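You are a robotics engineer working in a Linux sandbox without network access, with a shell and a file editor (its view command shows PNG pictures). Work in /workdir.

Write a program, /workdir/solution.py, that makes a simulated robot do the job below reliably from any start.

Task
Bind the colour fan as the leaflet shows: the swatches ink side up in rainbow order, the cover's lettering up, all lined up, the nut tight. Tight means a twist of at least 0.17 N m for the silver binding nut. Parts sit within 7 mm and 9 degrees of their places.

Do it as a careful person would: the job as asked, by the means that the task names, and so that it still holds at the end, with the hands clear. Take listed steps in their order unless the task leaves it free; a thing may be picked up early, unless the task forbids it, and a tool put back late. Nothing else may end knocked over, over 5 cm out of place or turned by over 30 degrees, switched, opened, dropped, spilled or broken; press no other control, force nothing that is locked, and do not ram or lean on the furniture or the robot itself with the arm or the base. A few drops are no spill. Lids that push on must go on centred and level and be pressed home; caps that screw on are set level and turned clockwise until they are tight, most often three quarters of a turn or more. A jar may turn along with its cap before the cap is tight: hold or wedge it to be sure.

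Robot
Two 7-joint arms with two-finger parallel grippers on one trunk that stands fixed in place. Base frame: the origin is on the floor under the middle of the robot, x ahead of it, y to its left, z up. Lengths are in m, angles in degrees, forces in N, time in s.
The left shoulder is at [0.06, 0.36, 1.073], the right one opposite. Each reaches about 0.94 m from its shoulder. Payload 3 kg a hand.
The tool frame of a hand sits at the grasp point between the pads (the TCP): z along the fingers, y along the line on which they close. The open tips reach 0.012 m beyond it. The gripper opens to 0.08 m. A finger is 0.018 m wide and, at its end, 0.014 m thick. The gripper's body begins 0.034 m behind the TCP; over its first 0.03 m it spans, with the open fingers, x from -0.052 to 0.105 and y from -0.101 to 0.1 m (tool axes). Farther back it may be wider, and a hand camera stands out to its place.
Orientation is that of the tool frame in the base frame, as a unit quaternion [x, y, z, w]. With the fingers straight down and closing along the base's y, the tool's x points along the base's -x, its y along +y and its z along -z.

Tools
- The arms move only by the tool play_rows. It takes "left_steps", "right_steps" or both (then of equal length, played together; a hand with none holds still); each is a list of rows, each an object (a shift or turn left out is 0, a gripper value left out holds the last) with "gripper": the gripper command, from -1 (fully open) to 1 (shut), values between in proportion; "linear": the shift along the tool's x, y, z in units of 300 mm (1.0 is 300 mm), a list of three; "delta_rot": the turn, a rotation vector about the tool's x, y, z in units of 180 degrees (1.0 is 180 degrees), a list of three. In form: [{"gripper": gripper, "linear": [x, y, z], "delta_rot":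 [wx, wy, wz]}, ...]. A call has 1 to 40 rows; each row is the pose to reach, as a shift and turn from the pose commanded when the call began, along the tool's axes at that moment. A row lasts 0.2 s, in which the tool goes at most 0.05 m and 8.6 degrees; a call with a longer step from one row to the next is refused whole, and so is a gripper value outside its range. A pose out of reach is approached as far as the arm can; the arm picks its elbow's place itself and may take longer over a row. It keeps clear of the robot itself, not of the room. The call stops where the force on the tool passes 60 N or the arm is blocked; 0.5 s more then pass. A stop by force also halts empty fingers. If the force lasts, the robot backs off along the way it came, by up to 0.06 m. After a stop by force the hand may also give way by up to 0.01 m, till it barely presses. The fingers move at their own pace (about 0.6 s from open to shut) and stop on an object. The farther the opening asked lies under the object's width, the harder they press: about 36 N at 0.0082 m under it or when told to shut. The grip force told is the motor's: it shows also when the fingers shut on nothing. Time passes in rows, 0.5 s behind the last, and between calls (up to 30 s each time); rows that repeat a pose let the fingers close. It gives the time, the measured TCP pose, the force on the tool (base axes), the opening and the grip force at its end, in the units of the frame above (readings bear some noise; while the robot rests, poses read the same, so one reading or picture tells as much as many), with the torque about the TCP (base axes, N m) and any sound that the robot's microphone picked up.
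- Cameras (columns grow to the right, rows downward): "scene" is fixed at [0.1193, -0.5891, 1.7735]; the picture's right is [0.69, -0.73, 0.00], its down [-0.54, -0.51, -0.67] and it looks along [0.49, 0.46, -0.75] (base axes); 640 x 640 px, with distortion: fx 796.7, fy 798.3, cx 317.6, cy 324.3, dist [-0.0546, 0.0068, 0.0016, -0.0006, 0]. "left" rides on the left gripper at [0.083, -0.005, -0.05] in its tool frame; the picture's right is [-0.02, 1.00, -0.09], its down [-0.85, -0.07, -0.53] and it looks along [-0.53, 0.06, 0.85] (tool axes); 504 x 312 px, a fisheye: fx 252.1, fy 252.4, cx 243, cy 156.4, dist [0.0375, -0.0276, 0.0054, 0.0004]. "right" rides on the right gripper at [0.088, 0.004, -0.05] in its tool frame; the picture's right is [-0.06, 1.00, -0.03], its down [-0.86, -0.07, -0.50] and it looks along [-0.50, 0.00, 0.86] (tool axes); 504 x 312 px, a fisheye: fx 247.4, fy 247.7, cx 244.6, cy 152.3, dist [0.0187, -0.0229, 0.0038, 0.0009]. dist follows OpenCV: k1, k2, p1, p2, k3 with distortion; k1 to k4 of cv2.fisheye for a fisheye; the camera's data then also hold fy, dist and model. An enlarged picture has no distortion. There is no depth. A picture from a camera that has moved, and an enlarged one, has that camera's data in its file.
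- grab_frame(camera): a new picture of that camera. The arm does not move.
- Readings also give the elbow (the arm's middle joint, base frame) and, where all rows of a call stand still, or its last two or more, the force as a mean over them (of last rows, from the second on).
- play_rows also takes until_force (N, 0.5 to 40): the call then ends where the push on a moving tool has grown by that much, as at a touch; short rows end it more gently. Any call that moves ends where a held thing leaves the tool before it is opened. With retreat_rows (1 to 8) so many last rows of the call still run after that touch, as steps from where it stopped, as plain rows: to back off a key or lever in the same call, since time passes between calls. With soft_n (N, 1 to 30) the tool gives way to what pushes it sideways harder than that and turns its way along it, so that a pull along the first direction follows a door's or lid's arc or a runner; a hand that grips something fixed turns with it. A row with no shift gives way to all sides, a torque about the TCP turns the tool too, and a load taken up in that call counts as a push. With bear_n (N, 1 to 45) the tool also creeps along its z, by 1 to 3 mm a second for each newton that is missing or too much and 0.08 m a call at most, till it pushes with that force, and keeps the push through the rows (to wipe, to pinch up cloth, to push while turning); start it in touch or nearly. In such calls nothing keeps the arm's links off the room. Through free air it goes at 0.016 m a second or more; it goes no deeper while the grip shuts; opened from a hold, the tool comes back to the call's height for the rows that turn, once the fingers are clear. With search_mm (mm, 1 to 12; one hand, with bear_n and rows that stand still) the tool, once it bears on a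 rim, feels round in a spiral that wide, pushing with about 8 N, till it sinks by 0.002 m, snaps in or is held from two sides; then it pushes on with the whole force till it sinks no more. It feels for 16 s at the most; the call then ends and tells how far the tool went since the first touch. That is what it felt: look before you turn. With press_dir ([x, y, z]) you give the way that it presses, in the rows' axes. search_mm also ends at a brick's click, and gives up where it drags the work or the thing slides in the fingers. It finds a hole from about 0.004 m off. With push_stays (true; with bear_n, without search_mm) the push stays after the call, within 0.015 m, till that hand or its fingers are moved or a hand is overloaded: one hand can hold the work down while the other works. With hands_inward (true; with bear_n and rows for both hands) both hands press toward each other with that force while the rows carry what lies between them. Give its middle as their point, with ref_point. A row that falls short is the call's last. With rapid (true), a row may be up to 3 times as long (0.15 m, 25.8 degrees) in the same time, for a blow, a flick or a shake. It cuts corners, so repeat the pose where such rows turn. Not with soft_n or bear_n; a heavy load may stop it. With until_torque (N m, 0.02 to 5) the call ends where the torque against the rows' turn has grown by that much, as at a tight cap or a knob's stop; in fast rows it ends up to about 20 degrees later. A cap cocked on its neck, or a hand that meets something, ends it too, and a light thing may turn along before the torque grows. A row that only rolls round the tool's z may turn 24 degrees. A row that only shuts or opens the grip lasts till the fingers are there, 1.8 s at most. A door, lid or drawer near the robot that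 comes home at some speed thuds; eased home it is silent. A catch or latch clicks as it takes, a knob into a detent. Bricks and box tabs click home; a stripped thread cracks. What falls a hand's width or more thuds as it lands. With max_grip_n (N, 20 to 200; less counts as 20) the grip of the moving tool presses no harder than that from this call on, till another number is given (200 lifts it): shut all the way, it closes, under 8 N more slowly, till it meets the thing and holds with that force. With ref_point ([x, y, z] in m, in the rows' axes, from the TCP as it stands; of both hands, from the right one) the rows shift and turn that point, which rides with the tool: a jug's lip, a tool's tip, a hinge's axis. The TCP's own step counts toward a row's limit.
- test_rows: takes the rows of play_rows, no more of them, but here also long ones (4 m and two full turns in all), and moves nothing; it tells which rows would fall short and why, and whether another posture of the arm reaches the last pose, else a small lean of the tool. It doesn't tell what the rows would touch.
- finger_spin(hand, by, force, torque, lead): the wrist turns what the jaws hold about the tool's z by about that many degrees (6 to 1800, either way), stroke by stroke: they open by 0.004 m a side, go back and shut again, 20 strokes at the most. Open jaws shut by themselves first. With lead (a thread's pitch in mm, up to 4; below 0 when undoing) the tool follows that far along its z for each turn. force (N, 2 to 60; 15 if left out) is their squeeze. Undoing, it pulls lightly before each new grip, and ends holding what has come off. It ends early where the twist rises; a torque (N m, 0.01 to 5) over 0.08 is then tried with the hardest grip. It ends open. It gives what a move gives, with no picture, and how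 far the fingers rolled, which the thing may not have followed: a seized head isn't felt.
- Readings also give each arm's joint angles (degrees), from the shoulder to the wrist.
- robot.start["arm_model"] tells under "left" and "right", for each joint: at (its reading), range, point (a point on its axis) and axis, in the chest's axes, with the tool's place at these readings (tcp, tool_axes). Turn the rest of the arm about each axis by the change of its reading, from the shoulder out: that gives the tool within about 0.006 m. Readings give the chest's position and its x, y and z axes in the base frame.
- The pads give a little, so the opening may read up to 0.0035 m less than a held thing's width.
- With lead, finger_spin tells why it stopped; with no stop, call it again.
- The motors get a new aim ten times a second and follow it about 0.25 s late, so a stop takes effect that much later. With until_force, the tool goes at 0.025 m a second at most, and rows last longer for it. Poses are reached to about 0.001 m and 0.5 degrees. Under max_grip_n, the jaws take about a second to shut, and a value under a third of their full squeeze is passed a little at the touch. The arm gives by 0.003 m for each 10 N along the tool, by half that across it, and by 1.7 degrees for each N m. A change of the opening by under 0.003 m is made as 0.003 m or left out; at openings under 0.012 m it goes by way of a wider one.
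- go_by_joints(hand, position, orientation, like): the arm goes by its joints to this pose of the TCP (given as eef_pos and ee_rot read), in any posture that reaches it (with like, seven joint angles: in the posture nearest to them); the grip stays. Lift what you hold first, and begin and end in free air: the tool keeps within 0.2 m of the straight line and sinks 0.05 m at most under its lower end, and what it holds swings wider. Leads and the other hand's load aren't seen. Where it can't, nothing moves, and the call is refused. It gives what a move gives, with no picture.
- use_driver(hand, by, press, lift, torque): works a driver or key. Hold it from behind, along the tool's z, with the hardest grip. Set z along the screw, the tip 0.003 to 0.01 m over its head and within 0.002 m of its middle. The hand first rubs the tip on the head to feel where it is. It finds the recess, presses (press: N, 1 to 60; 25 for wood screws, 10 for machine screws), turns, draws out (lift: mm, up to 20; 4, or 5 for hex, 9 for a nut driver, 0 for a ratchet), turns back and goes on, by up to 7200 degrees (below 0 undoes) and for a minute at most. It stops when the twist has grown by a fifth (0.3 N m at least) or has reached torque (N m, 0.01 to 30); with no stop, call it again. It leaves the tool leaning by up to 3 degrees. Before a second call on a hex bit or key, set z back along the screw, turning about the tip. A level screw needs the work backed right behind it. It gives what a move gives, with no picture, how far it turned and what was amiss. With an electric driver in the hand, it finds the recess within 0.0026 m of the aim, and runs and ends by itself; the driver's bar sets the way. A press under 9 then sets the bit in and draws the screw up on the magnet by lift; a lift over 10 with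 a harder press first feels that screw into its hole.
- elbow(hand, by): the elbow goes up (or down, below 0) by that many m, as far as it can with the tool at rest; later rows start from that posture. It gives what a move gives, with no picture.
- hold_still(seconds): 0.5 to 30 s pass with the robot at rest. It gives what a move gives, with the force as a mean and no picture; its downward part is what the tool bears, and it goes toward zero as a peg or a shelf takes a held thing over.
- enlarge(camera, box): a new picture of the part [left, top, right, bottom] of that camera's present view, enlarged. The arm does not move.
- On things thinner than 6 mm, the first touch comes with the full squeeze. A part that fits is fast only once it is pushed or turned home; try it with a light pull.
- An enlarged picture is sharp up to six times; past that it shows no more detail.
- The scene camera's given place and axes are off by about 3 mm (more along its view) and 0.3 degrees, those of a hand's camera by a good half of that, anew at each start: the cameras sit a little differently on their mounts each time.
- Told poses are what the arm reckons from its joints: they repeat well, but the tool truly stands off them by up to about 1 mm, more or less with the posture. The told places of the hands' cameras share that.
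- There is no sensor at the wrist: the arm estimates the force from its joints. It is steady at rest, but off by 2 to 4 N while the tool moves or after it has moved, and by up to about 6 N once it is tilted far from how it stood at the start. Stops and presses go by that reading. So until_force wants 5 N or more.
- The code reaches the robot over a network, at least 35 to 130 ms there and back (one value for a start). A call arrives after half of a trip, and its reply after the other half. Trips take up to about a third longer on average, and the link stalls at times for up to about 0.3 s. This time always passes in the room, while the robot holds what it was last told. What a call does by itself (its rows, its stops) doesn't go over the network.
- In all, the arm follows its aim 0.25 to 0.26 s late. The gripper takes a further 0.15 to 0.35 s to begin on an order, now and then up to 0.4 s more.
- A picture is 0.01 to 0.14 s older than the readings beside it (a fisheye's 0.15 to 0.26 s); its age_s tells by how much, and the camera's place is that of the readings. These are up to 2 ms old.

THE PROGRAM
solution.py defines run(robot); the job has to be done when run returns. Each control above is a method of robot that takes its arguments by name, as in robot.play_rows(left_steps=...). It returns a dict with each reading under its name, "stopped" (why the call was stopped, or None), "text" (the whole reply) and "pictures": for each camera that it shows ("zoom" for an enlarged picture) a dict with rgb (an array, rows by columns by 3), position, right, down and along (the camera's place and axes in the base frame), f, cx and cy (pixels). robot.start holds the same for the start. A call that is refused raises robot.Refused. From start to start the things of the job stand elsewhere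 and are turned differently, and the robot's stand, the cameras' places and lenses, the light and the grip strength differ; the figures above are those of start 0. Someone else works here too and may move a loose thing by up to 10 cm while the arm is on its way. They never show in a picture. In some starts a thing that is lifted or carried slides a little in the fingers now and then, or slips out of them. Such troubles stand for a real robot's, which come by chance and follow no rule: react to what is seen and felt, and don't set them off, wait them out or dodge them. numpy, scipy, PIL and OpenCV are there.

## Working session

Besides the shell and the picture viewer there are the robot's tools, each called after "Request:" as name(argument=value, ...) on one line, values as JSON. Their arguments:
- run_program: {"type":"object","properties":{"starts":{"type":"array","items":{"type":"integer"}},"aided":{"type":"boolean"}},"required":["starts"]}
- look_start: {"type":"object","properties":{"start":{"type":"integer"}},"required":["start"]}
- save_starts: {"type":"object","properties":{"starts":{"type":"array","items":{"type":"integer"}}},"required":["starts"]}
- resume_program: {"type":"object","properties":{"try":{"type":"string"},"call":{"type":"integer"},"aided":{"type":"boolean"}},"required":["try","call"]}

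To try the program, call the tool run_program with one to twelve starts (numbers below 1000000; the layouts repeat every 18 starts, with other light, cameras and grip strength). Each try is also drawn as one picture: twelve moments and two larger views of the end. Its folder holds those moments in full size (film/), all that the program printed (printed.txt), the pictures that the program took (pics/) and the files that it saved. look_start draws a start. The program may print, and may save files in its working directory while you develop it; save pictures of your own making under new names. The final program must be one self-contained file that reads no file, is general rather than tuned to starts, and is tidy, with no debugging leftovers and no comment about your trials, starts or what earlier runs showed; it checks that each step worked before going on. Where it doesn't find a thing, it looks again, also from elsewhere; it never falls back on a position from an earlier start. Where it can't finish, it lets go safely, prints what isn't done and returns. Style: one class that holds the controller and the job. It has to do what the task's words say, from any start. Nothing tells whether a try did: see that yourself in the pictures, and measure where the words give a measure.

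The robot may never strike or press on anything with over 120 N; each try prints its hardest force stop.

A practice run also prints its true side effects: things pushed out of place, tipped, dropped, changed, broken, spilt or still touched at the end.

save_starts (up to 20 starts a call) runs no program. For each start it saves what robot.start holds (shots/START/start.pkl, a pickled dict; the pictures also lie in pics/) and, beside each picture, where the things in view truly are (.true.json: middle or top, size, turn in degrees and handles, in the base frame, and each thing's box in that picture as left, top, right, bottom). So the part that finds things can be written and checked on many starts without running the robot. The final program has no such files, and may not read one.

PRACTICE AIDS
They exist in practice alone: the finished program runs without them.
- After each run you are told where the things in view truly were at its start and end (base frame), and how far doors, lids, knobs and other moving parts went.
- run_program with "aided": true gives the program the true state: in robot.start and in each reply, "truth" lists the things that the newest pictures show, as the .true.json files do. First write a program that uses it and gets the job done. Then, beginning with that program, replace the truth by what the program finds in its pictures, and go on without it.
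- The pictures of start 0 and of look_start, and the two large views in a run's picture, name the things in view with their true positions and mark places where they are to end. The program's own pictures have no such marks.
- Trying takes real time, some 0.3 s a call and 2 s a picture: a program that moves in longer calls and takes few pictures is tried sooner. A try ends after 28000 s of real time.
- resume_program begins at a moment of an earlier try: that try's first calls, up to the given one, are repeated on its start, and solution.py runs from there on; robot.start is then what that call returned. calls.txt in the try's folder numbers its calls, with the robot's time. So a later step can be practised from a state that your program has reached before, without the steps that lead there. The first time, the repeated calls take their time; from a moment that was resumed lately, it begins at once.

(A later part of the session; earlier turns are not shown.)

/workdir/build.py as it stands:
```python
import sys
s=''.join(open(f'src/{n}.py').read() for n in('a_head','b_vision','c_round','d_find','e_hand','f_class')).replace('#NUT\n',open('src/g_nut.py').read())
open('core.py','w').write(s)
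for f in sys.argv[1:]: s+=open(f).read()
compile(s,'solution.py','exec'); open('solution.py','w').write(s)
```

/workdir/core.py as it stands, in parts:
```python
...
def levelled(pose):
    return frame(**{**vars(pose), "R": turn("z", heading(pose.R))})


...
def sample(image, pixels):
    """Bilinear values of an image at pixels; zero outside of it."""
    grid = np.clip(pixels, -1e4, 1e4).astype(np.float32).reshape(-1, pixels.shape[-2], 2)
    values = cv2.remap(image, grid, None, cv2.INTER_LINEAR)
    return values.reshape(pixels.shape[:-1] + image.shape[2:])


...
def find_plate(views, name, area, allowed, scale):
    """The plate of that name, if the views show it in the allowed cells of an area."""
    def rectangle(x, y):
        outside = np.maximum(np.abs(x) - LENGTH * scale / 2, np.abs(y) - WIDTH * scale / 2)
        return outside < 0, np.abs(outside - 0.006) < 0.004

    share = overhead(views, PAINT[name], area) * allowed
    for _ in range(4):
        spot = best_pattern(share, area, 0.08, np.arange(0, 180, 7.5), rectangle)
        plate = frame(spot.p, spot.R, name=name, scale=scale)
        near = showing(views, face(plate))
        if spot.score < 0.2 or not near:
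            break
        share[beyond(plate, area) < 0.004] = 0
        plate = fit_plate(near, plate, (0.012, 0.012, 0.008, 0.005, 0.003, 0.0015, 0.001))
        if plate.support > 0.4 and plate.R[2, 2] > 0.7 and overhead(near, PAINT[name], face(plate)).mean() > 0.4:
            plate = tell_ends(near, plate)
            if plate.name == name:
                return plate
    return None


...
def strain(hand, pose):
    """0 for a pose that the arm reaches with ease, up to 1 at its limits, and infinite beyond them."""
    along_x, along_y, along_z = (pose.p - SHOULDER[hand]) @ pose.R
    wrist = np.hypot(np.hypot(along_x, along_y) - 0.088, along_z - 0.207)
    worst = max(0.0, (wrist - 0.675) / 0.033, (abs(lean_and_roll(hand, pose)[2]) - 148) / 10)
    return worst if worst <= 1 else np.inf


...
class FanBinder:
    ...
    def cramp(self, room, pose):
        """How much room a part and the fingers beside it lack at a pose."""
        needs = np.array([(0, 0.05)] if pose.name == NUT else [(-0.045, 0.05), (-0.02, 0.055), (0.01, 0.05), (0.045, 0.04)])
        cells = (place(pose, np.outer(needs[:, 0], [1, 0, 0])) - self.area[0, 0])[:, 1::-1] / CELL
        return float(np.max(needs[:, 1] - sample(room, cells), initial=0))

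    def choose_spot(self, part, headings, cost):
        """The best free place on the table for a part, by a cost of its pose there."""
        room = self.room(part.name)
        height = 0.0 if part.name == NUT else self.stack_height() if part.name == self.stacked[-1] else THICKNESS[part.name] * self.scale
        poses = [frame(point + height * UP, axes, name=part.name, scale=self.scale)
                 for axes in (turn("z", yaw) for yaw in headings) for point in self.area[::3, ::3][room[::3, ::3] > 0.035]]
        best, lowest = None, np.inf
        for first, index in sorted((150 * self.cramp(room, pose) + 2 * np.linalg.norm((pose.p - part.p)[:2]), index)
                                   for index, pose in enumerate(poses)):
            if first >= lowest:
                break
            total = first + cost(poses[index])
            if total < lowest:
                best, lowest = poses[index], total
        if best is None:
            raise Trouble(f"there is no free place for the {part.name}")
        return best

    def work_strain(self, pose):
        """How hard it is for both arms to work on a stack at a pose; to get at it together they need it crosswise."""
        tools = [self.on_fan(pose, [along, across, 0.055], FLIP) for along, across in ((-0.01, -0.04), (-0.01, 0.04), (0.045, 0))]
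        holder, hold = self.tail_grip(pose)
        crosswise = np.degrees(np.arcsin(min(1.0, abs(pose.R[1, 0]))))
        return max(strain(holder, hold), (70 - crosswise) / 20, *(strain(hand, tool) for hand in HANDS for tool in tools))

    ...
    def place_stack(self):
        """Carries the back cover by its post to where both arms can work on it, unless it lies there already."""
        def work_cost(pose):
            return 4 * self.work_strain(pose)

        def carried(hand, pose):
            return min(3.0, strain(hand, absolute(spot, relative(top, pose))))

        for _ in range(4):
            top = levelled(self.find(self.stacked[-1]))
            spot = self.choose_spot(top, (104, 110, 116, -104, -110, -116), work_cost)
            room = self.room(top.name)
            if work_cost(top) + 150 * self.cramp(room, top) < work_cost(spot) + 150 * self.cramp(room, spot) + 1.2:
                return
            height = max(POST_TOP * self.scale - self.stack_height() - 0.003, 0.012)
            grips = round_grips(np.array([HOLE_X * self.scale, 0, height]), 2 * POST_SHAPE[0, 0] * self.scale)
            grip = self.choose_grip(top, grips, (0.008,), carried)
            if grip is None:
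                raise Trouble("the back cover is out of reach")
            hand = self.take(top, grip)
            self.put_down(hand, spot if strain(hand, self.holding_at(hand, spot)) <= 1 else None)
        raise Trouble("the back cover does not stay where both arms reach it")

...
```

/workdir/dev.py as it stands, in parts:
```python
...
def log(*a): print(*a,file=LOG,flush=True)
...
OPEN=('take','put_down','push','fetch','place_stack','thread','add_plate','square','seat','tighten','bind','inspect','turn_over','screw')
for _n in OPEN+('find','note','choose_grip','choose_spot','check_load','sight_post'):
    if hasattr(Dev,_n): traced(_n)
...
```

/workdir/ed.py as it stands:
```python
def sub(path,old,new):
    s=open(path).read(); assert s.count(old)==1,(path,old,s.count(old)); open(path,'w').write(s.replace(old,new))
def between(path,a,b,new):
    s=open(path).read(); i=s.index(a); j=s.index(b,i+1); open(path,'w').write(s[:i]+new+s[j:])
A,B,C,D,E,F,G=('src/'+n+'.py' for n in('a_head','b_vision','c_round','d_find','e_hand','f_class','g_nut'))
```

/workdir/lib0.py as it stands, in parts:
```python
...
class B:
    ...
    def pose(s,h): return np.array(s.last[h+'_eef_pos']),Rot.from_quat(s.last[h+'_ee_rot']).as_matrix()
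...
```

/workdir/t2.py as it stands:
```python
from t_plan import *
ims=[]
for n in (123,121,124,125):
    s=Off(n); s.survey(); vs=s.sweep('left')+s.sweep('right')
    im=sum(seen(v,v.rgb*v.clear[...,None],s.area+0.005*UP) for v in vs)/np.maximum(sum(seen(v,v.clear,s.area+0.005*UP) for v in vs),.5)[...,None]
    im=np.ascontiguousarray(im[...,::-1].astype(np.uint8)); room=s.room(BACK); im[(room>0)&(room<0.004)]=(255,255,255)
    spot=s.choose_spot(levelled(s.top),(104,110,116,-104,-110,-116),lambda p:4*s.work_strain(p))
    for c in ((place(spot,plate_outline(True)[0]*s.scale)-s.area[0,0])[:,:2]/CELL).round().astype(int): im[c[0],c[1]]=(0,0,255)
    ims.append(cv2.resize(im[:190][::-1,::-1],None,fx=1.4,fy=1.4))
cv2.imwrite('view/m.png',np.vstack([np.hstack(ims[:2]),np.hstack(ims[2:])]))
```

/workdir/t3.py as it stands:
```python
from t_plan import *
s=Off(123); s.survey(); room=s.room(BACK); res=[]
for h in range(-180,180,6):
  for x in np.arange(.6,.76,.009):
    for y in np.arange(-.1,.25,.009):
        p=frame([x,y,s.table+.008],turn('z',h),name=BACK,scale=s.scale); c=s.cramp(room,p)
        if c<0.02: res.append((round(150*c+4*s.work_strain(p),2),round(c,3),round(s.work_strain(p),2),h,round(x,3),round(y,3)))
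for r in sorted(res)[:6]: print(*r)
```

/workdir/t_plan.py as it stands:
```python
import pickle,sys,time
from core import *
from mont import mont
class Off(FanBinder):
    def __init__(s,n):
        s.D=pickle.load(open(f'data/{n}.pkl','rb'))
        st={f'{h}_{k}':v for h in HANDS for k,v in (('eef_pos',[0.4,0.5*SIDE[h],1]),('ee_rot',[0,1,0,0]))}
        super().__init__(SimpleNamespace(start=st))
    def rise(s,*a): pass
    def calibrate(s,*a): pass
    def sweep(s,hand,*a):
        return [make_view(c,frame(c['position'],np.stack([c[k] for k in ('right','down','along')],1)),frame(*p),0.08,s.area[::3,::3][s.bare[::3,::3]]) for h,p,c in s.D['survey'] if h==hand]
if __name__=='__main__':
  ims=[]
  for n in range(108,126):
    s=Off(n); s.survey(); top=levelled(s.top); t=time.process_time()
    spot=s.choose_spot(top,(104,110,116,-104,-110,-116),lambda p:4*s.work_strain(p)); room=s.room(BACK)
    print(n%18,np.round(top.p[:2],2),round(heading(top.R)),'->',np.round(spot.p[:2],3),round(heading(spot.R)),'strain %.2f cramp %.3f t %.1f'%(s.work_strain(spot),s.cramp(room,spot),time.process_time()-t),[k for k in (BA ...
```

```bash
cd /workdir && head -1 runs/025_start15/log.txt | cut -c1-900; grep '^R ' runs/025_start15/log.txt | grep -v ' 150 '
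```

```text
{'at': [3.9, -1.71, 0.74, 123.21, 0.01, 58.53, 4.6], 'range': [[-164.0, 164.0], [-99.0, 99.0], [-164.0, 164.0], [6.0, 174.0], [-164.0, 164.0], [-33.0, 179.0], [-209.0, 119.0]], 'point': [[0.06, 0.36, 0.0], [0.06, 0.36, 0.0], [0.0506, 0.3606, 0.3159], [0.1328, 0.354, 0.3183], [0.5021, 0.3241, 0.188], [0.5021, 0.3241, 0.188], [0.5897, 0.317, 0.081]], 'axis': [[0.0, 0.0, -1.0], [0.068, 0.9977, 0.0], [0.0298, -0.002, -0.9996], [0.0809, 0.9967, 0.0004], [-0.8498, 0.0687, 0.5225], [0.0808, 0.9967, 0.0003], [0.0006, -0.0003, 1.0]], 'slides': [False, False, False, False, False, False, False], 'tcp': [0.5897, 0.317, -0.019], 'tool_axes': [[-1.0, 0.0006, 0.0006], [0.0006, 1.0, 0.0003], [-0.0006, 0.0003, -1.0]]}
R right 0.62 0.08 140 yaw -57 err 0.2 mm 0.3 deg [38.1, 48.1, 0.1, 85.6, 0.1, 46.5, 94.9] 0.00
R right 0.62 0.08 160 yaw -77 err 0.4 mm 0.1 deg [41.3, 48.0, -3.8, 85.9, 4.0, 46.1, 112.9] 0.00
R right 0.62 0.08 168 yaw -85 err 0.4 mm 0.3 deg [45.0, 48.5, -8.5, 85.6, 8.8, 46.5, 118.3] 0.00
R right 0.62 0.08 176 yaw -93 err 1.4 mm 0.2 deg [55.5, 50.8, -21.8, 84.8, 22.4, 49.0, 118.9] 0.00
R right 0.7 0.08 140 yaw -60 err 0.4 mm 0.2 deg [43.5, 63.4, -15.4, 59.0, 15.9, 59.4, 88.5] 0.48
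R right 0.7 0.08 160 yaw -80 err 0.6 mm 0.3 deg [45.2, 63.7, -18.3, 59.2, 19.0, 59.6, 107.7] 0.48
R right 0.7 0.08 168 yaw -88 err 0.2 mm 0.2 deg [45.8, 64.0, -19.4, 58.9, 20.1, 59.9, 115.1] 0.48
R right 0.7 0.08 176 yaw -96 err 1.4 mm 0.2 deg [51.7, 67.1, -31.3, 57.6, 32.6, 62.8, 118.8] 0.48
R right 0.72 0.11 140 yaw -60 err 5.0 mm 3.9 deg [41.5, 81.6, -23.8, 25.7, 24.5, 74.7, 94.4] inf
R right 0.72 0.11 160 yaw -80 err 4.9 mm 10.9 deg [41.7, 80.9, -23.4, 27.0, 24.1, 74.2, 99.6] inf
R right 0.72 0.11 168 yaw -88 err 4.5 mm 12.8 deg [40.9, 80.9, -20.3, 26.4, 20.8, 74.0, 106.4] inf
R right 0.72 0.11 176 yaw -96 err 4.7 mm 14.0 deg [40.1, 80.5, -17.2, 26.8, 17.7, 73.8, 113.8] inf
R right 0.62 -0.1 140 yaw -70 err 1.1 mm 0.4 deg [50.6, 37.6, -26.1, 111.1, 26.4, 37.0, 78.3] 0.00
R right 0.62 -0.1 160 yaw -90 err 0.3 mm 0.3 deg [53.6, 38.8, -29.3, 110.6, 29.8, 38.0, 95.7] 0.00
R right 0.62 -0.1 168 yaw -98 err 0.4 mm 0.3 deg [54.7, 39.4, -30.6, 110.2, 31.2, 39.0, 103.2] 0.00
R right 0.62 -0.1 176 yaw -106 err 0.4 mm 0.2 deg [55.9, 39.8, -31.9, 110.1, 32.6, 39.3, 110.1] 0.00
R right 0.56 -0.2 140 yaw -77 err 1.2 mm 0.2 deg [50.7, 27.4, -30.1, 130.4, 29.2, 28.6, 74.6] 0.00
R right 0.56 -0.2 160 yaw -97 err 0.7 mm 0.3 deg [54.4, 28.6, -33.7, 130.1, 32.3, 29.7, 92.6] 0.00
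R right 0.56 -0.2 168 yaw -105 err 0.8 mm 0.1 deg [55.8, 29.0, -35.0, 130.0, 33.7, 30.1, 99.5] 0.00
R right 0.56 -0.2 176 yaw -113 err 0.8 mm 0.3 deg [57.2, 29.5, -36.3, 130.0, 35.3, 30.4, 106.8] 0.00
R left 0.62 0.08 140 yaw 57 err 1.1 mm 0.3 deg [32.7, 48.4, 6.6, 85.6, -6.5, 46.5, 98.6] 0.00
R left 0.62 0.08 160 yaw 77 err 1.4 mm 0.2 deg [38.1, 48.1, 0.0, 85.7, 0.0, 46.5, 115.0] 0.00
R left 0.62 0.08 168 yaw 85 err 1.0 mm 0.2 deg [44.2, 48.3, -7.5, 85.8, 7.8, 46.3, 118.8] 0.00
R left 0.62 0.08 176 yaw 93 err 0.8 mm 0.2 deg [55.8, 50.9, -22.1, 84.9, 22.8, 48.7, 118.7] 0.00
R left 0.7 0.08 140 yaw 60 err 0.5 mm 0.2 deg [43.5, 63.6, -15.6, 58.5, 16.3, 60.0, 88.5] 0.48
R left 0.7 0.08 160 yaw 80 err 0.6 mm 0.1 deg [45.2, 64.2, -18.6, 58.2, 19.2, 60.3, 107.5] 0.48
R left 0.7 0.08 168 yaw 88 err 0.6 mm 0.3 deg [45.8, 64.4, -19.6, 58.2, 20.3, 60.5, 115.0] 0.48
R left 0.7 0.08 176 yaw 96 err 0.6 mm 0.1 deg [51.6, 67.0, -30.8, 57.8, 32.0, 62.7, 118.9] 0.48
R left 0.72 0.11 140 yaw 60 err 5.5 mm 3.6 deg [40.8, 83.3, -24.0, 22.4, 24.5, 76.0, 94.8] inf
R left 0.72 0.11 160 yaw 80 err 4.8 mm 7.2 deg [41.7, 81.9, -24.7, 25.1, 25.3, 75.0, 103.5] inf
R left 0.72 0.11 168 yaw 88 err 5.1 mm 7.0 deg [39.0, 79.0, -12.2, 28.9, 12.7, 72.7, 113.5] inf
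R left 0.72 0.11 176 yaw 96 err 5.0 mm 10.5 deg [39.1, 79.3, -12.5, 28.5, 13.1, 72.8, 117.9] inf
R left 0.62 -0.1 140 yaw 70 err 1.3 mm 0.3 deg [49.2, 37.2, -24.8, 111.0, 25.3, 36.9, 78.3] 0.00
R left 0.62 -0.1 160 yaw 90 err 1.1 mm 0.4 deg [52.9, 38.6, -28.6, 110.4, 28.3, 38.0, 96.9] 0.00
R left 0.62 -0.1 168 yaw 98 err 0.7 mm 0.2 deg [53.9, 39.0, -29.7, 110.3, 30.1, 38.3, 103.8] 0.00
R left 0.62 -0.1 176 yaw 106 err 0.6 mm 0.2 deg [55.0, 39.5, -31.0, 110.2, 31.4, 38.7, 110.8] 0.00
R left 0.56 -0.2 140 yaw 77 err 0.6 mm 0.3 deg [49.3, 27.0, -28.9, 130.7, 27.8, 28.0, 75.2] 0.00
R left 0.56 -0.2 160 yaw 97 err 1.0 mm 0.2 deg [53.0, 28.2, -32.4, 130.1, 31.1, 29.5, 93.3] 0.00
R left 0.56 -0.2 168 yaw 105 err 0.7 mm 0.3 deg [54.4, 28.7, -33.7, 130.0, 32.7, 29.8, 100.4] 0.00
R left 0.56 -0.2 176 yaw 113 err 0.7 mm 0.3 deg [55.7, 29.0, -35.0, 130.1, 34.1, 30.0, 107.2] 0.00
```

```bash
cd /workdir && python3 - <<'EOF'
from ed import *
sub(E,'- 148) / 10)','- 154) / 18)')
sub(F,'(104, 110, 116, -104, -110, -116)','(96, 103, 110, 117, -96, -103, -110, -117)')
EOF
python3 build.py dev.py; sed -i 's/(104,110,116,-104,-110,-116)/(96,103,110,117,-96,-103,-110,-117)/' t_plan.py t2.py; python3 t_plan.py | awk '$(NF-3)>0.0005 || $(NF-5)>0.05'; python3 t3.py
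```

```text
15 [0.68 0.28] 97 -> [0.667 0.036] 110 strain 0.07 cramp 0.016 t 8.1 []
17 [ 0.73 -0.07] 81 -> [ 0.685 -0.009] 110 strain 0.00 cramp 0.001 t 1.3 []
2.34 0.016 0.0 108 0.672 0.008
2.55 0.017 0.0 108 0.672 0.017
2.76 0.018 0.0 108 0.672 -0.001
2.77 0.018 0.02 108 0.672 0.026
2.85 0.013 0.22 102 0.672 0.017
2.96 0.008 0.45 102 0.663 0.071
```

```bash
cd /workdir && python3 - <<'EOF'
from ed import *
sub(F,'return 4 * self.work_strain(pose)','return 3 * self.work_strain(pose) ** 2')
sub(F,'''        """How much room a part and the fingers beside it lack at a pose."""''','''        """A cost for the room that a part and the fingers beside it lack at a pose."""''')
sub(F,'return float(np.max(needs[:, 1] - sample(room, cells), initial=0))','return 200 * float(np.max(needs[:, 1] - sample(room, cells), initial=0))')
sub(F,'sorted((150 * self.cramp(','sorted((self.cramp(')
sub(F,'work_cost(top) + 150 * self.cramp(room, top) < work_cost(spot) + 150 * self.cramp(room, spot) + 1.2','work_cost(top) + self.cramp(room, top) < work_cost(spot) + self.cramp(room, spot) + 1.0 + attempt')
sub(F,'''        for _ in range(4):
            top = levelled(self.find''','''        for attempt in range(4):
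            top = levelled(self.find''')
sub('dev.py',"for _n in OPEN+('find','note',","for _n in OPEN+('find','nut_gap',")
EOF
python3 build.py dev.py; sed -i 's/lambda p:4\*s.work_strain(p)/lambda p:3*s.work_strain(p)**2/' t_plan.py t2.py; python3 t_plan.py | awk '$(NF-3)>0.0005 || $(NF-5)>0.2'
```

```text
11 [0.62 0.06] 87 -> [0.64  0.072] -110 strain 0.00 cramp 0.086 t 0.5 []
15 [0.68 0.28] 97 -> [0.667 0.054] 103 strain 0.31 cramp 2.300 t 6.4 []
17 [ 0.73 -0.07] 81 -> [ 0.694 -0.009] 110 strain 0.20 cramp 0.022 t 1.1 []
```

Request:
run_program(starts=[1,15], aided=true)

```text
start 1: the program ran to its end; ended at 179 s after 137 calls; force stops 0; side effects: none; picture: runs/026_start1/film.png
truly, at the start (base frame, m): fan back cover middle [0.598, -0.114, 0.754], turned -64.0 degrees; purple swatch middle [0.715, -0.125, 0.746], turned -21.0 degrees; blue swatch middle [0.596, 0.393, 0.746], turned 19.0 degrees; teal swatch middle [0.663, 0.2, 0.733], turned 19.0 degrees; green swatch middle [0.731, -0.189, 0.746], turned -1.0 degrees; yellow swatch middle [0.618, 0.33, 0.746], turned 19.0 degrees; orange swatch middle [0.729, -0.256, 0.746], turned -1.0 degrees; red swatch middle [0.641, 0.267, 0.746], turned 20.0 degrees; fan front cover middle [0.732, -0.041, 0.747], turned -13.0 degrees; silver binding nut middle [0.611, -0.322, 0.74], turned -1.0 degrees; drying rack middle [0.602, 0.349, 0.738], turned -89.0 degrees; drying rack middle [0.716, -0.137, 0.738], turned -103.0 degrees
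truly, at the end (base frame, m): fan back cover middle [0.576, -0.152, 0.754], turned -69.0 degrees; purple swatch middle [0.574, -0.153, 0.742], turned -72.0 degrees; blue swatch middle [0.574, -0.152, 0.745], turned -72.0 degrees; teal swatch middle [0.663, 0.2, 0.733], turned 19.0 degrees; green swatch middle [0.731, -0.189, 0.746], turned -1.0 degrees; yellow swatch middle [0.618, 0.33, 0.746], turned 19.0 degrees; orange swatch middle [0.729, -0.256, 0.746], turned -1.0 degrees; red swatch middle [0.641, 0.267, 0.746], turned 20.0 degrees; fan front cover middle [0.732, -0.041, 0.747], turned -13.0 degrees; silver binding nut middle [0.611, -0.322, 0.74], turned -1.0 degrees; drying rack middle [0.602, 0.349, 0.738], turned -89.0 degrees
Stopped because the fingers cannot get at the teal. Not done: adding the teal, adding the green, adding the yellow, adding the orange, adding the red, adding the front cover, binding the fan with the nut.

start 15: the program ran to its end; ended at 536 s after 424 calls; force stops 0; side effects: none; picture: runs/026_start15/film.png
truly, at the start (base frame, m): fan back cover middle [0.682, 0.282, 0.765], turned -84.0 degrees; purple swatch middle [0.791, -0.034, 0.756], turned -3.0 degrees; blue swatch middle [0.82, 0.395, 0.756], turned 7.0 degrees; teal swatch middle [0.84, 0.197, 0.75], turned 17.0 degrees; green swatch middle [0.788, -0.104, 0.756], turned -3.0 degrees; yellow swatch middle [0.824, 0.314, 0.756], turned 6.0 degrees; orange swatch middle [0.784, -0.173, 0.756], turned -3.0 degrees; red swatch middle [0.837, 0.257, 0.753], turned 6.0 degrees; fan front cover middle [0.795, 0.035, 0.756], turned -3.0 degrees; silver binding nut middle [0.874, 0.102, 0.751], turned -68.0 degrees; drying rack middle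 [0.769, -0.076, 0.748], turned -84.0 degrees; drying rack middle [0.845, 0.336, 0.748], turned -55.0 degrees
truly, at the end (base frame, m): fan back cover middle [0.67, 0.051, 0.765], turned -78.0 degrees; purple swatch middle [0.671, 0.051, 0.752], turned -79.0 degrees; blue swatch middle [0.672, 0.051, 0.755], turned -77.0 degrees; teal swatch middle [0.672, 0.05, 0.758], turned -77.0 degrees; green swatch middle [0.672, 0.051, 0.761], turned -77.0 degrees; yellow swatch middle [0.671, 0.051, 0.765], turned -77.0 degrees; orange swatch middle [0.67, 0.051, 0.768], turned -78.0 degrees; red swatch middle [0.67, 0.05, 0.771], turned -78.0 degrees; fan front cover middle [0.671, 0.051, 0.775], turned -78.0 degrees; silver binding nut middle [0.874, 0.102, 0.751], turned -68.0 degrees
Stopped because there is no room beside the stack. Not done: binding the fan with the nut.
```

```bash
cd /workdir; cat > rep.sh <<'EOF'
for d in runs/$1_start*; do echo "== $d"; cat $d/printed.txt | head -3 | cut -c1-200; grep -E "SURVEY|^TRUE|TROUBLE|^END|CRASH|SOUND|Error|PUSH|PUT_DOWN|SQUARE|nut_gap" $d/log.txt | sed "s/\['back cover.*'\(.*\)'\]/\1/" | cut -c1-150 | head -${2:-30}; done
EOF
bash rep.sh 026
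```

```text
== runs/026_start1
Stopped because the fingers cannot get at the teal. Not done: adding the teal, adding the green, adding the yellow, adding the orange, adding the red, adding the front cover, binding the fan with the 
SURVEY 0.7327065833671322 0.9896264743876875 {'left': '[2.1 -0.0 -1.0]', 'right': '[-0.4 1.4 0.7]'} []
TRUE 0.732 0.9916666666666667
 PUT_DOWN right <back cover[577.0 -126.0 740.6] h110.0 t0.0>
 PUT_DOWN right <back cover[577.0 -153.0 740.6] h110.0 t0.0>
  PUSH <teal[663.9 198.1 732.5] h-161.1 t0.0 sup=0.985>
TROUBLE push the fingers cannot get at the teal # 122 v 31
  PUSH <teal[663.7 198.3 732.9] h-161.0 t0.0 sup=0.985>
TROUBLE push the fingers cannot get at the teal # 124 v 32
  PUSH <teal[663.7 198.3 732.8] h-161.0 t0.0 sup=0.992>
TROUBLE push the fingers cannot get at the teal # 126 v 33
  PUSH <teal[663.8 198.4 732.8] h-161.0 t0.0 sup=1>
TROUBLE push the fingers cannot get at the teal # 128 v 34
  PUSH <teal[663.8 198.4 732.8] h-161.0 t0.0 sup=1>
TROUBLE push the fingers cannot get at the teal # 130 v 35
  PUSH <teal[663.6 198.3 732.9] h-161.0 t0.0 sup=0.985>
TROUBLE push the fingers cannot get at the teal # 132 v 36
  PUSH <teal[663.7 198.3 732.9] h-161.0 t0.0 sup=0.992>
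TROUBLE push the fingers cannot get at the teal # 134 v 37
  PUSH <teal[663.7 198.3 732.9] h-161.0 t0.0 sup=0.992>
TROUBLE push the fingers cannot get at the teal # 136 v 38
END 178.9 156 13 blue
== runs/026_start15
Stopped because there is no room beside the stack. Not done: binding the fan with the nut.
SURVEY 0.740055307349674 1.0596600644896275 {'left': '[-0.7 0.3 2.2]', 'right': '[-1.3 2.1 -0.0]'} []
TRUE 0.741 1.0666666666666667
 PUT_DOWN left <back cover[667.0 54.0 748.5] h103.0 t0.0>
  PUT_DOWN right
TROUBLE thread the purple slipped out of the fingers # 67 v 15
TROUBLE take the fingers did not get beside the purple # 76 v 17
  PUT_DOWN left
TROUBLE thread the red slipped out of the fingers # 313 v 80
  PUT_DOWN left
  PUT_DOWN left
 SQUARE
TROUBLE square there is no room beside the stack # 409 v 103
 SQUARE
TROUBLE square there is no room beside the stack # 411 v 104
 SQUARE
TROUBLE square there is no room beside the stack # 413 v 105
 SQUARE
TROUBLE square there is no room beside the stack # 415 v 106
 SQUARE
TROUBLE square there is no room beside the stack # 417 v 107
 SQUARE
TROUBLE square there is no room beside the stack # 419 v 108
 SQUARE
TROUBLE square there is no room beside the stack # 421 v 109
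 SQUARE
TROUBLE square there is no room beside the stack # 423 v 110
END 536.1 522 25 front cover
```

```bash
cd /workdir && grep -v "^ *#" runs/026_start1/log.txt | sed -n 3,22p | cut -c1-170; echo; grep -v "^ *#" runs/026_start15/log.txt | grep -E "find|choose_|TROUBLE|ADD_" | head -48 | cut -c1-150; grep -E "#(6[5-7]|7[4-6]|31[1-3]) " runs/026_start15/log.txt | cut -c1-200
```

```text
SAVED 16 back cover
PLACE_STACK
 find -> <back cover[598.0 -113.7 739.8] h116.3 t1.3 sup=0.817> v7 true [0.598, -0.114, 0.754] 116.0 0
 choose_spot -> <back cover[577.0 -126.0 740.6] h110.0 t0.0> v7 
 choose_grip -> <[43.5 0.0 35.9] h0.0 t0.0 cos=0.713 ope=0.0239 right> v7 
 TAKE <back cover[598.0 -113.7 739.8] h116.3 t0.0 sup=0.817> <[43.5 0.0 35.9] h0.0 t0.0 cos=0.713 ope=0.0239 right>
 take -> right v8 
 PUT_DOWN right <back cover[577.0 -126.0 740.6] h110.0 t0.0>
 find -> <back cover[577.8 -128.5 740.6] h112.3 t5.9 sup=0.84> v9 true [0.578, -0.126, 0.754] 111.0 0
 choose_spot -> <back cover[577.0 -153.0 740.6] h110.0 t0.0> v9 
 choose_grip -> <[43.5 0.0 35.9] h0.0 t0.0 cos=0.693 ope=0.0239 right> v9 
 TAKE <back cover[577.8 -128.5 740.6] h112.3 t0.0 sup=0.84> <[43.5 0.0 35.9] h0.0 t0.0 cos=0.693 ope=0.0239 right>
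 take -> right v10 
 PUT_DOWN right <back cover[577.0 -153.0 740.6] h110.0 t0.0>
 find -> <back cover[576.3 -156.0 742.6] h113.3 t12.4 sup=0.78> v11 true [0.577, -0.152, 0.754] 110.0 0
 choose_spot -> <back cover[568.0 -171.0 740.6] h110.0 t0.0> v11 
SAVED 52 back cover
ADD_PLATE purple
 FETCH purple
  find -> <purple[715.5 -124.6 746.6] h158.0 t1.7 sup=1> v12 true [0.715, -0.125, 0.746] 159.0 0

 find -> <back cover[680.9 282.8 750.7] h96.5 t1.0 sup=0.944> v7 true [0.682, 0.282, 0.765] 96.0 0
 choose_spot -> <back cover[667.0 54.0 748.5] h103.0 t0.0> v7 
 choose_grip -> <[46.6 0.0 38.5] h0.0 t0.0 cos=0.729 ope=0.0245 left> v7 
 find -> <back cover[667.3 52.1 750.2] h102.8 t0.7 sup=0.945> v9 true [0.668, 0.051, 0.765] 103.0 0
 choose_spot -> <back cover[667.0 54.0 748.5] h103.0 t0.0> v9 
ADD_PLATE purple
  find -> <purple[790.8 -33.9 756.2] h176.7 t1.4 sup=0.957> v10 true [0.791, -0.034, 0.756] 177.0 0
  choose_grip -> <[34.5 0.0 4.0] h0.0 t0.0 cos=5.12 ope=0.0504 right> v10 
   choose_spot -> <purple[784.0 -279.0 743.2] h177.0 t0.0> v12 
  find -> <purple[785.2 -278.9 744.7] h177.2 t0.7 sup=0.992> v13 true [0.786, -0.279, 0.743] 177.0 0
  choose_grip -> <[-9.4 0.0 4.0] h0.0 t0.0 cos=1.53 ope=0.0504 right> v13 
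TROUBLE thread the purple slipped out of the fingers # 67 v 15
ADD_PLATE purple
  find -> <purple[709.2 57.5 755.0] h91.5 t4.3 sup=0.971> v16 true [0.709, 0.057, 0.755] 92.0 6
  choose_grip -> <[-47.0 0.0 4.0] h0.0 t0.0 cos=7.6 ope=0.0456 left> v16 
TROUBLE take the fingers did not get beside the purple # 76 v 17
ADD_PLATE purple
  find -> <purple[708.3 58.0 755.3] h91.4 t3.9 sup=0.983> v18 true [0.708, 0.057, 0.755] 92.0 6
  choose_grip -> <[12.5 0.0 4.0] h0.0 t0.0 cos=3.85 ope=0.0456 left> v18 
ADD_PLATE blue
  find -> <blue[819.1 394.7 757.8] h-173.1 t0.3 sup=1> v26 true [0.82, 0.395, 0.756] -173.0 0
  choose_grip -> <[6.3 0.0 4.0] h0.0 t0.0 cos=1.95 ope=0.0504 left> v26 
ADD_PLATE teal
  find -> <teal[841.0 195.3 750.3] h-163.5 t7.6 sup=0.976> v37 true [0.841, 0.196, 0.75] -164.0 7
  choose_grip -> <[9.4 0.0 4.0] h0.0 t0.0 cos=3.3 ope=0.0456 left> v37 
ADD_PLATE green
  find -> <green[787.9 -104.1 756.8] h176.7 t1.0 sup=0.978> v46 true [0.788, -0.104, 0.756] 177.0 0
  choose_grip -> <[12.5 0.0 4.0] h0.0 t0.0 cos=1.73 ope=0.0478 right> v46 
ADD_PLATE yellow
  find -> <yellow[824.4 312.1 757.7] h-173.9 t0.2 sup=0.989> v56 true [0.825, 0.312, 0.756] -174.0 0
  choose_grip -> <[50.2 0.0 4.0] h0.0 t0.0 cos=5.18 ope=0.0504 left> v56 
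   choose_spot -> <yellow[685.0 288.0 743.2] h126.2 t0.0> v58 
  find -> <yellow[684.2 288.8 744.0] h125.4 t1.6 sup=1> v59 true [0.685, 0.288, 0.743] 125.0 0
  choose_grip -> <[-9.4 0.0 4.0] h0.0 t0.0 cos=1.64 ope=0.0504 left> v59 
ADD_PLATE orange
  find -> <orange[784.2 -174.4 756.6] h177.0 t0.6 sup=0.826> v67 true [0.785, -0.174, 0.756] 177.0 0
  choose_grip -> <[6.3 0.0 4.0] h0.0 t0.0 cos=1.22 ope=0.0504 right> v67 
ADD_PLATE red
  find -> <red[835.9 255.0 753.5] h-177.1 t9.3 sup=0.935> v78 true [0.837, 0.255, 0.753] -177.0 9
  choose_grip -> <[9.4 0.0 4.0] h0.0 t0.0 cos=3.02 ope=0.0504 left> v78 
TROUBLE thread the red slipped out of the fingers # 313 v 80
ADD_PLATE red
  find -> <red[730.8 112.0 753.3] h128.0 t9.8 sup=0.974> v81 true [0.731, 0.111, 0.752] 128.0 8
  choose_grip -> <[-9.4 0.0 4.0] h0.0 t0.0 cos=1.01 ope=0.0504 left> v81 
ADD_PLATE front cover
  find -> <front cover[803.8 34.5 756.0] h-176.9 t11.2 sup=0.803> v89 true [0.803, 0.034, 0.755] -177.0 11
  choose_grip -> <[52.7 0.0 3.7] h0.0 t12.0 cos=5.92 ope=0.0504 left> v89 
   choose_spot -> <front cover[694.0 171.0 744.3] h152.6 t0.0> v91 
   #65 play_rows right [794.2 -279.2 829.5] y-2.7 t0.3 F[-2.9, -1.1, -1.8] Mz-0.03 w0.0412 g61.1 @106.7 
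  #67 play_rows right [710.3 52.7 828.3] y-76.9 t0.5 F[-1.2, 0.7, -0.7] Mz0.08 w0.0308 g0.0 @109.5 stopped in row 10 (right hand): the held thing left the tool; the commanded pose is now the measured 
   #75 play_rows left [707.2 11.3 780.3] y-87.9 t6.6 F[2.0, -0.5, -0.6] Mz0.05 w0.0459 g0.1 @124.3 
   #76 play_rows left [709.1 10.6 767.8] y-88.0 t6.7 F[0.7, -0.1, 1.0] Mz0.13 w0.0459 g0.0 @126.7 stopped in row 9 (left hand): the force on the tool changed by as much as was asked; the commanded pos
   #311 play_rows left [826.0 254.2 829.9] y3.0 t9.0 F[0.5, -1.9, -1.2] Mz0.08 w0.0414 g61.3 @408.8 
  #313 play_rows left [720.3 88.6 831.1] y-68.9 t0.8 F[2.2, -0.2, 0.0] Mz0.14 w0.0302 g0.0 @411.2 stopped in row 10 (left hand): the held thing left the tool; the commanded pose is now the measured on
```

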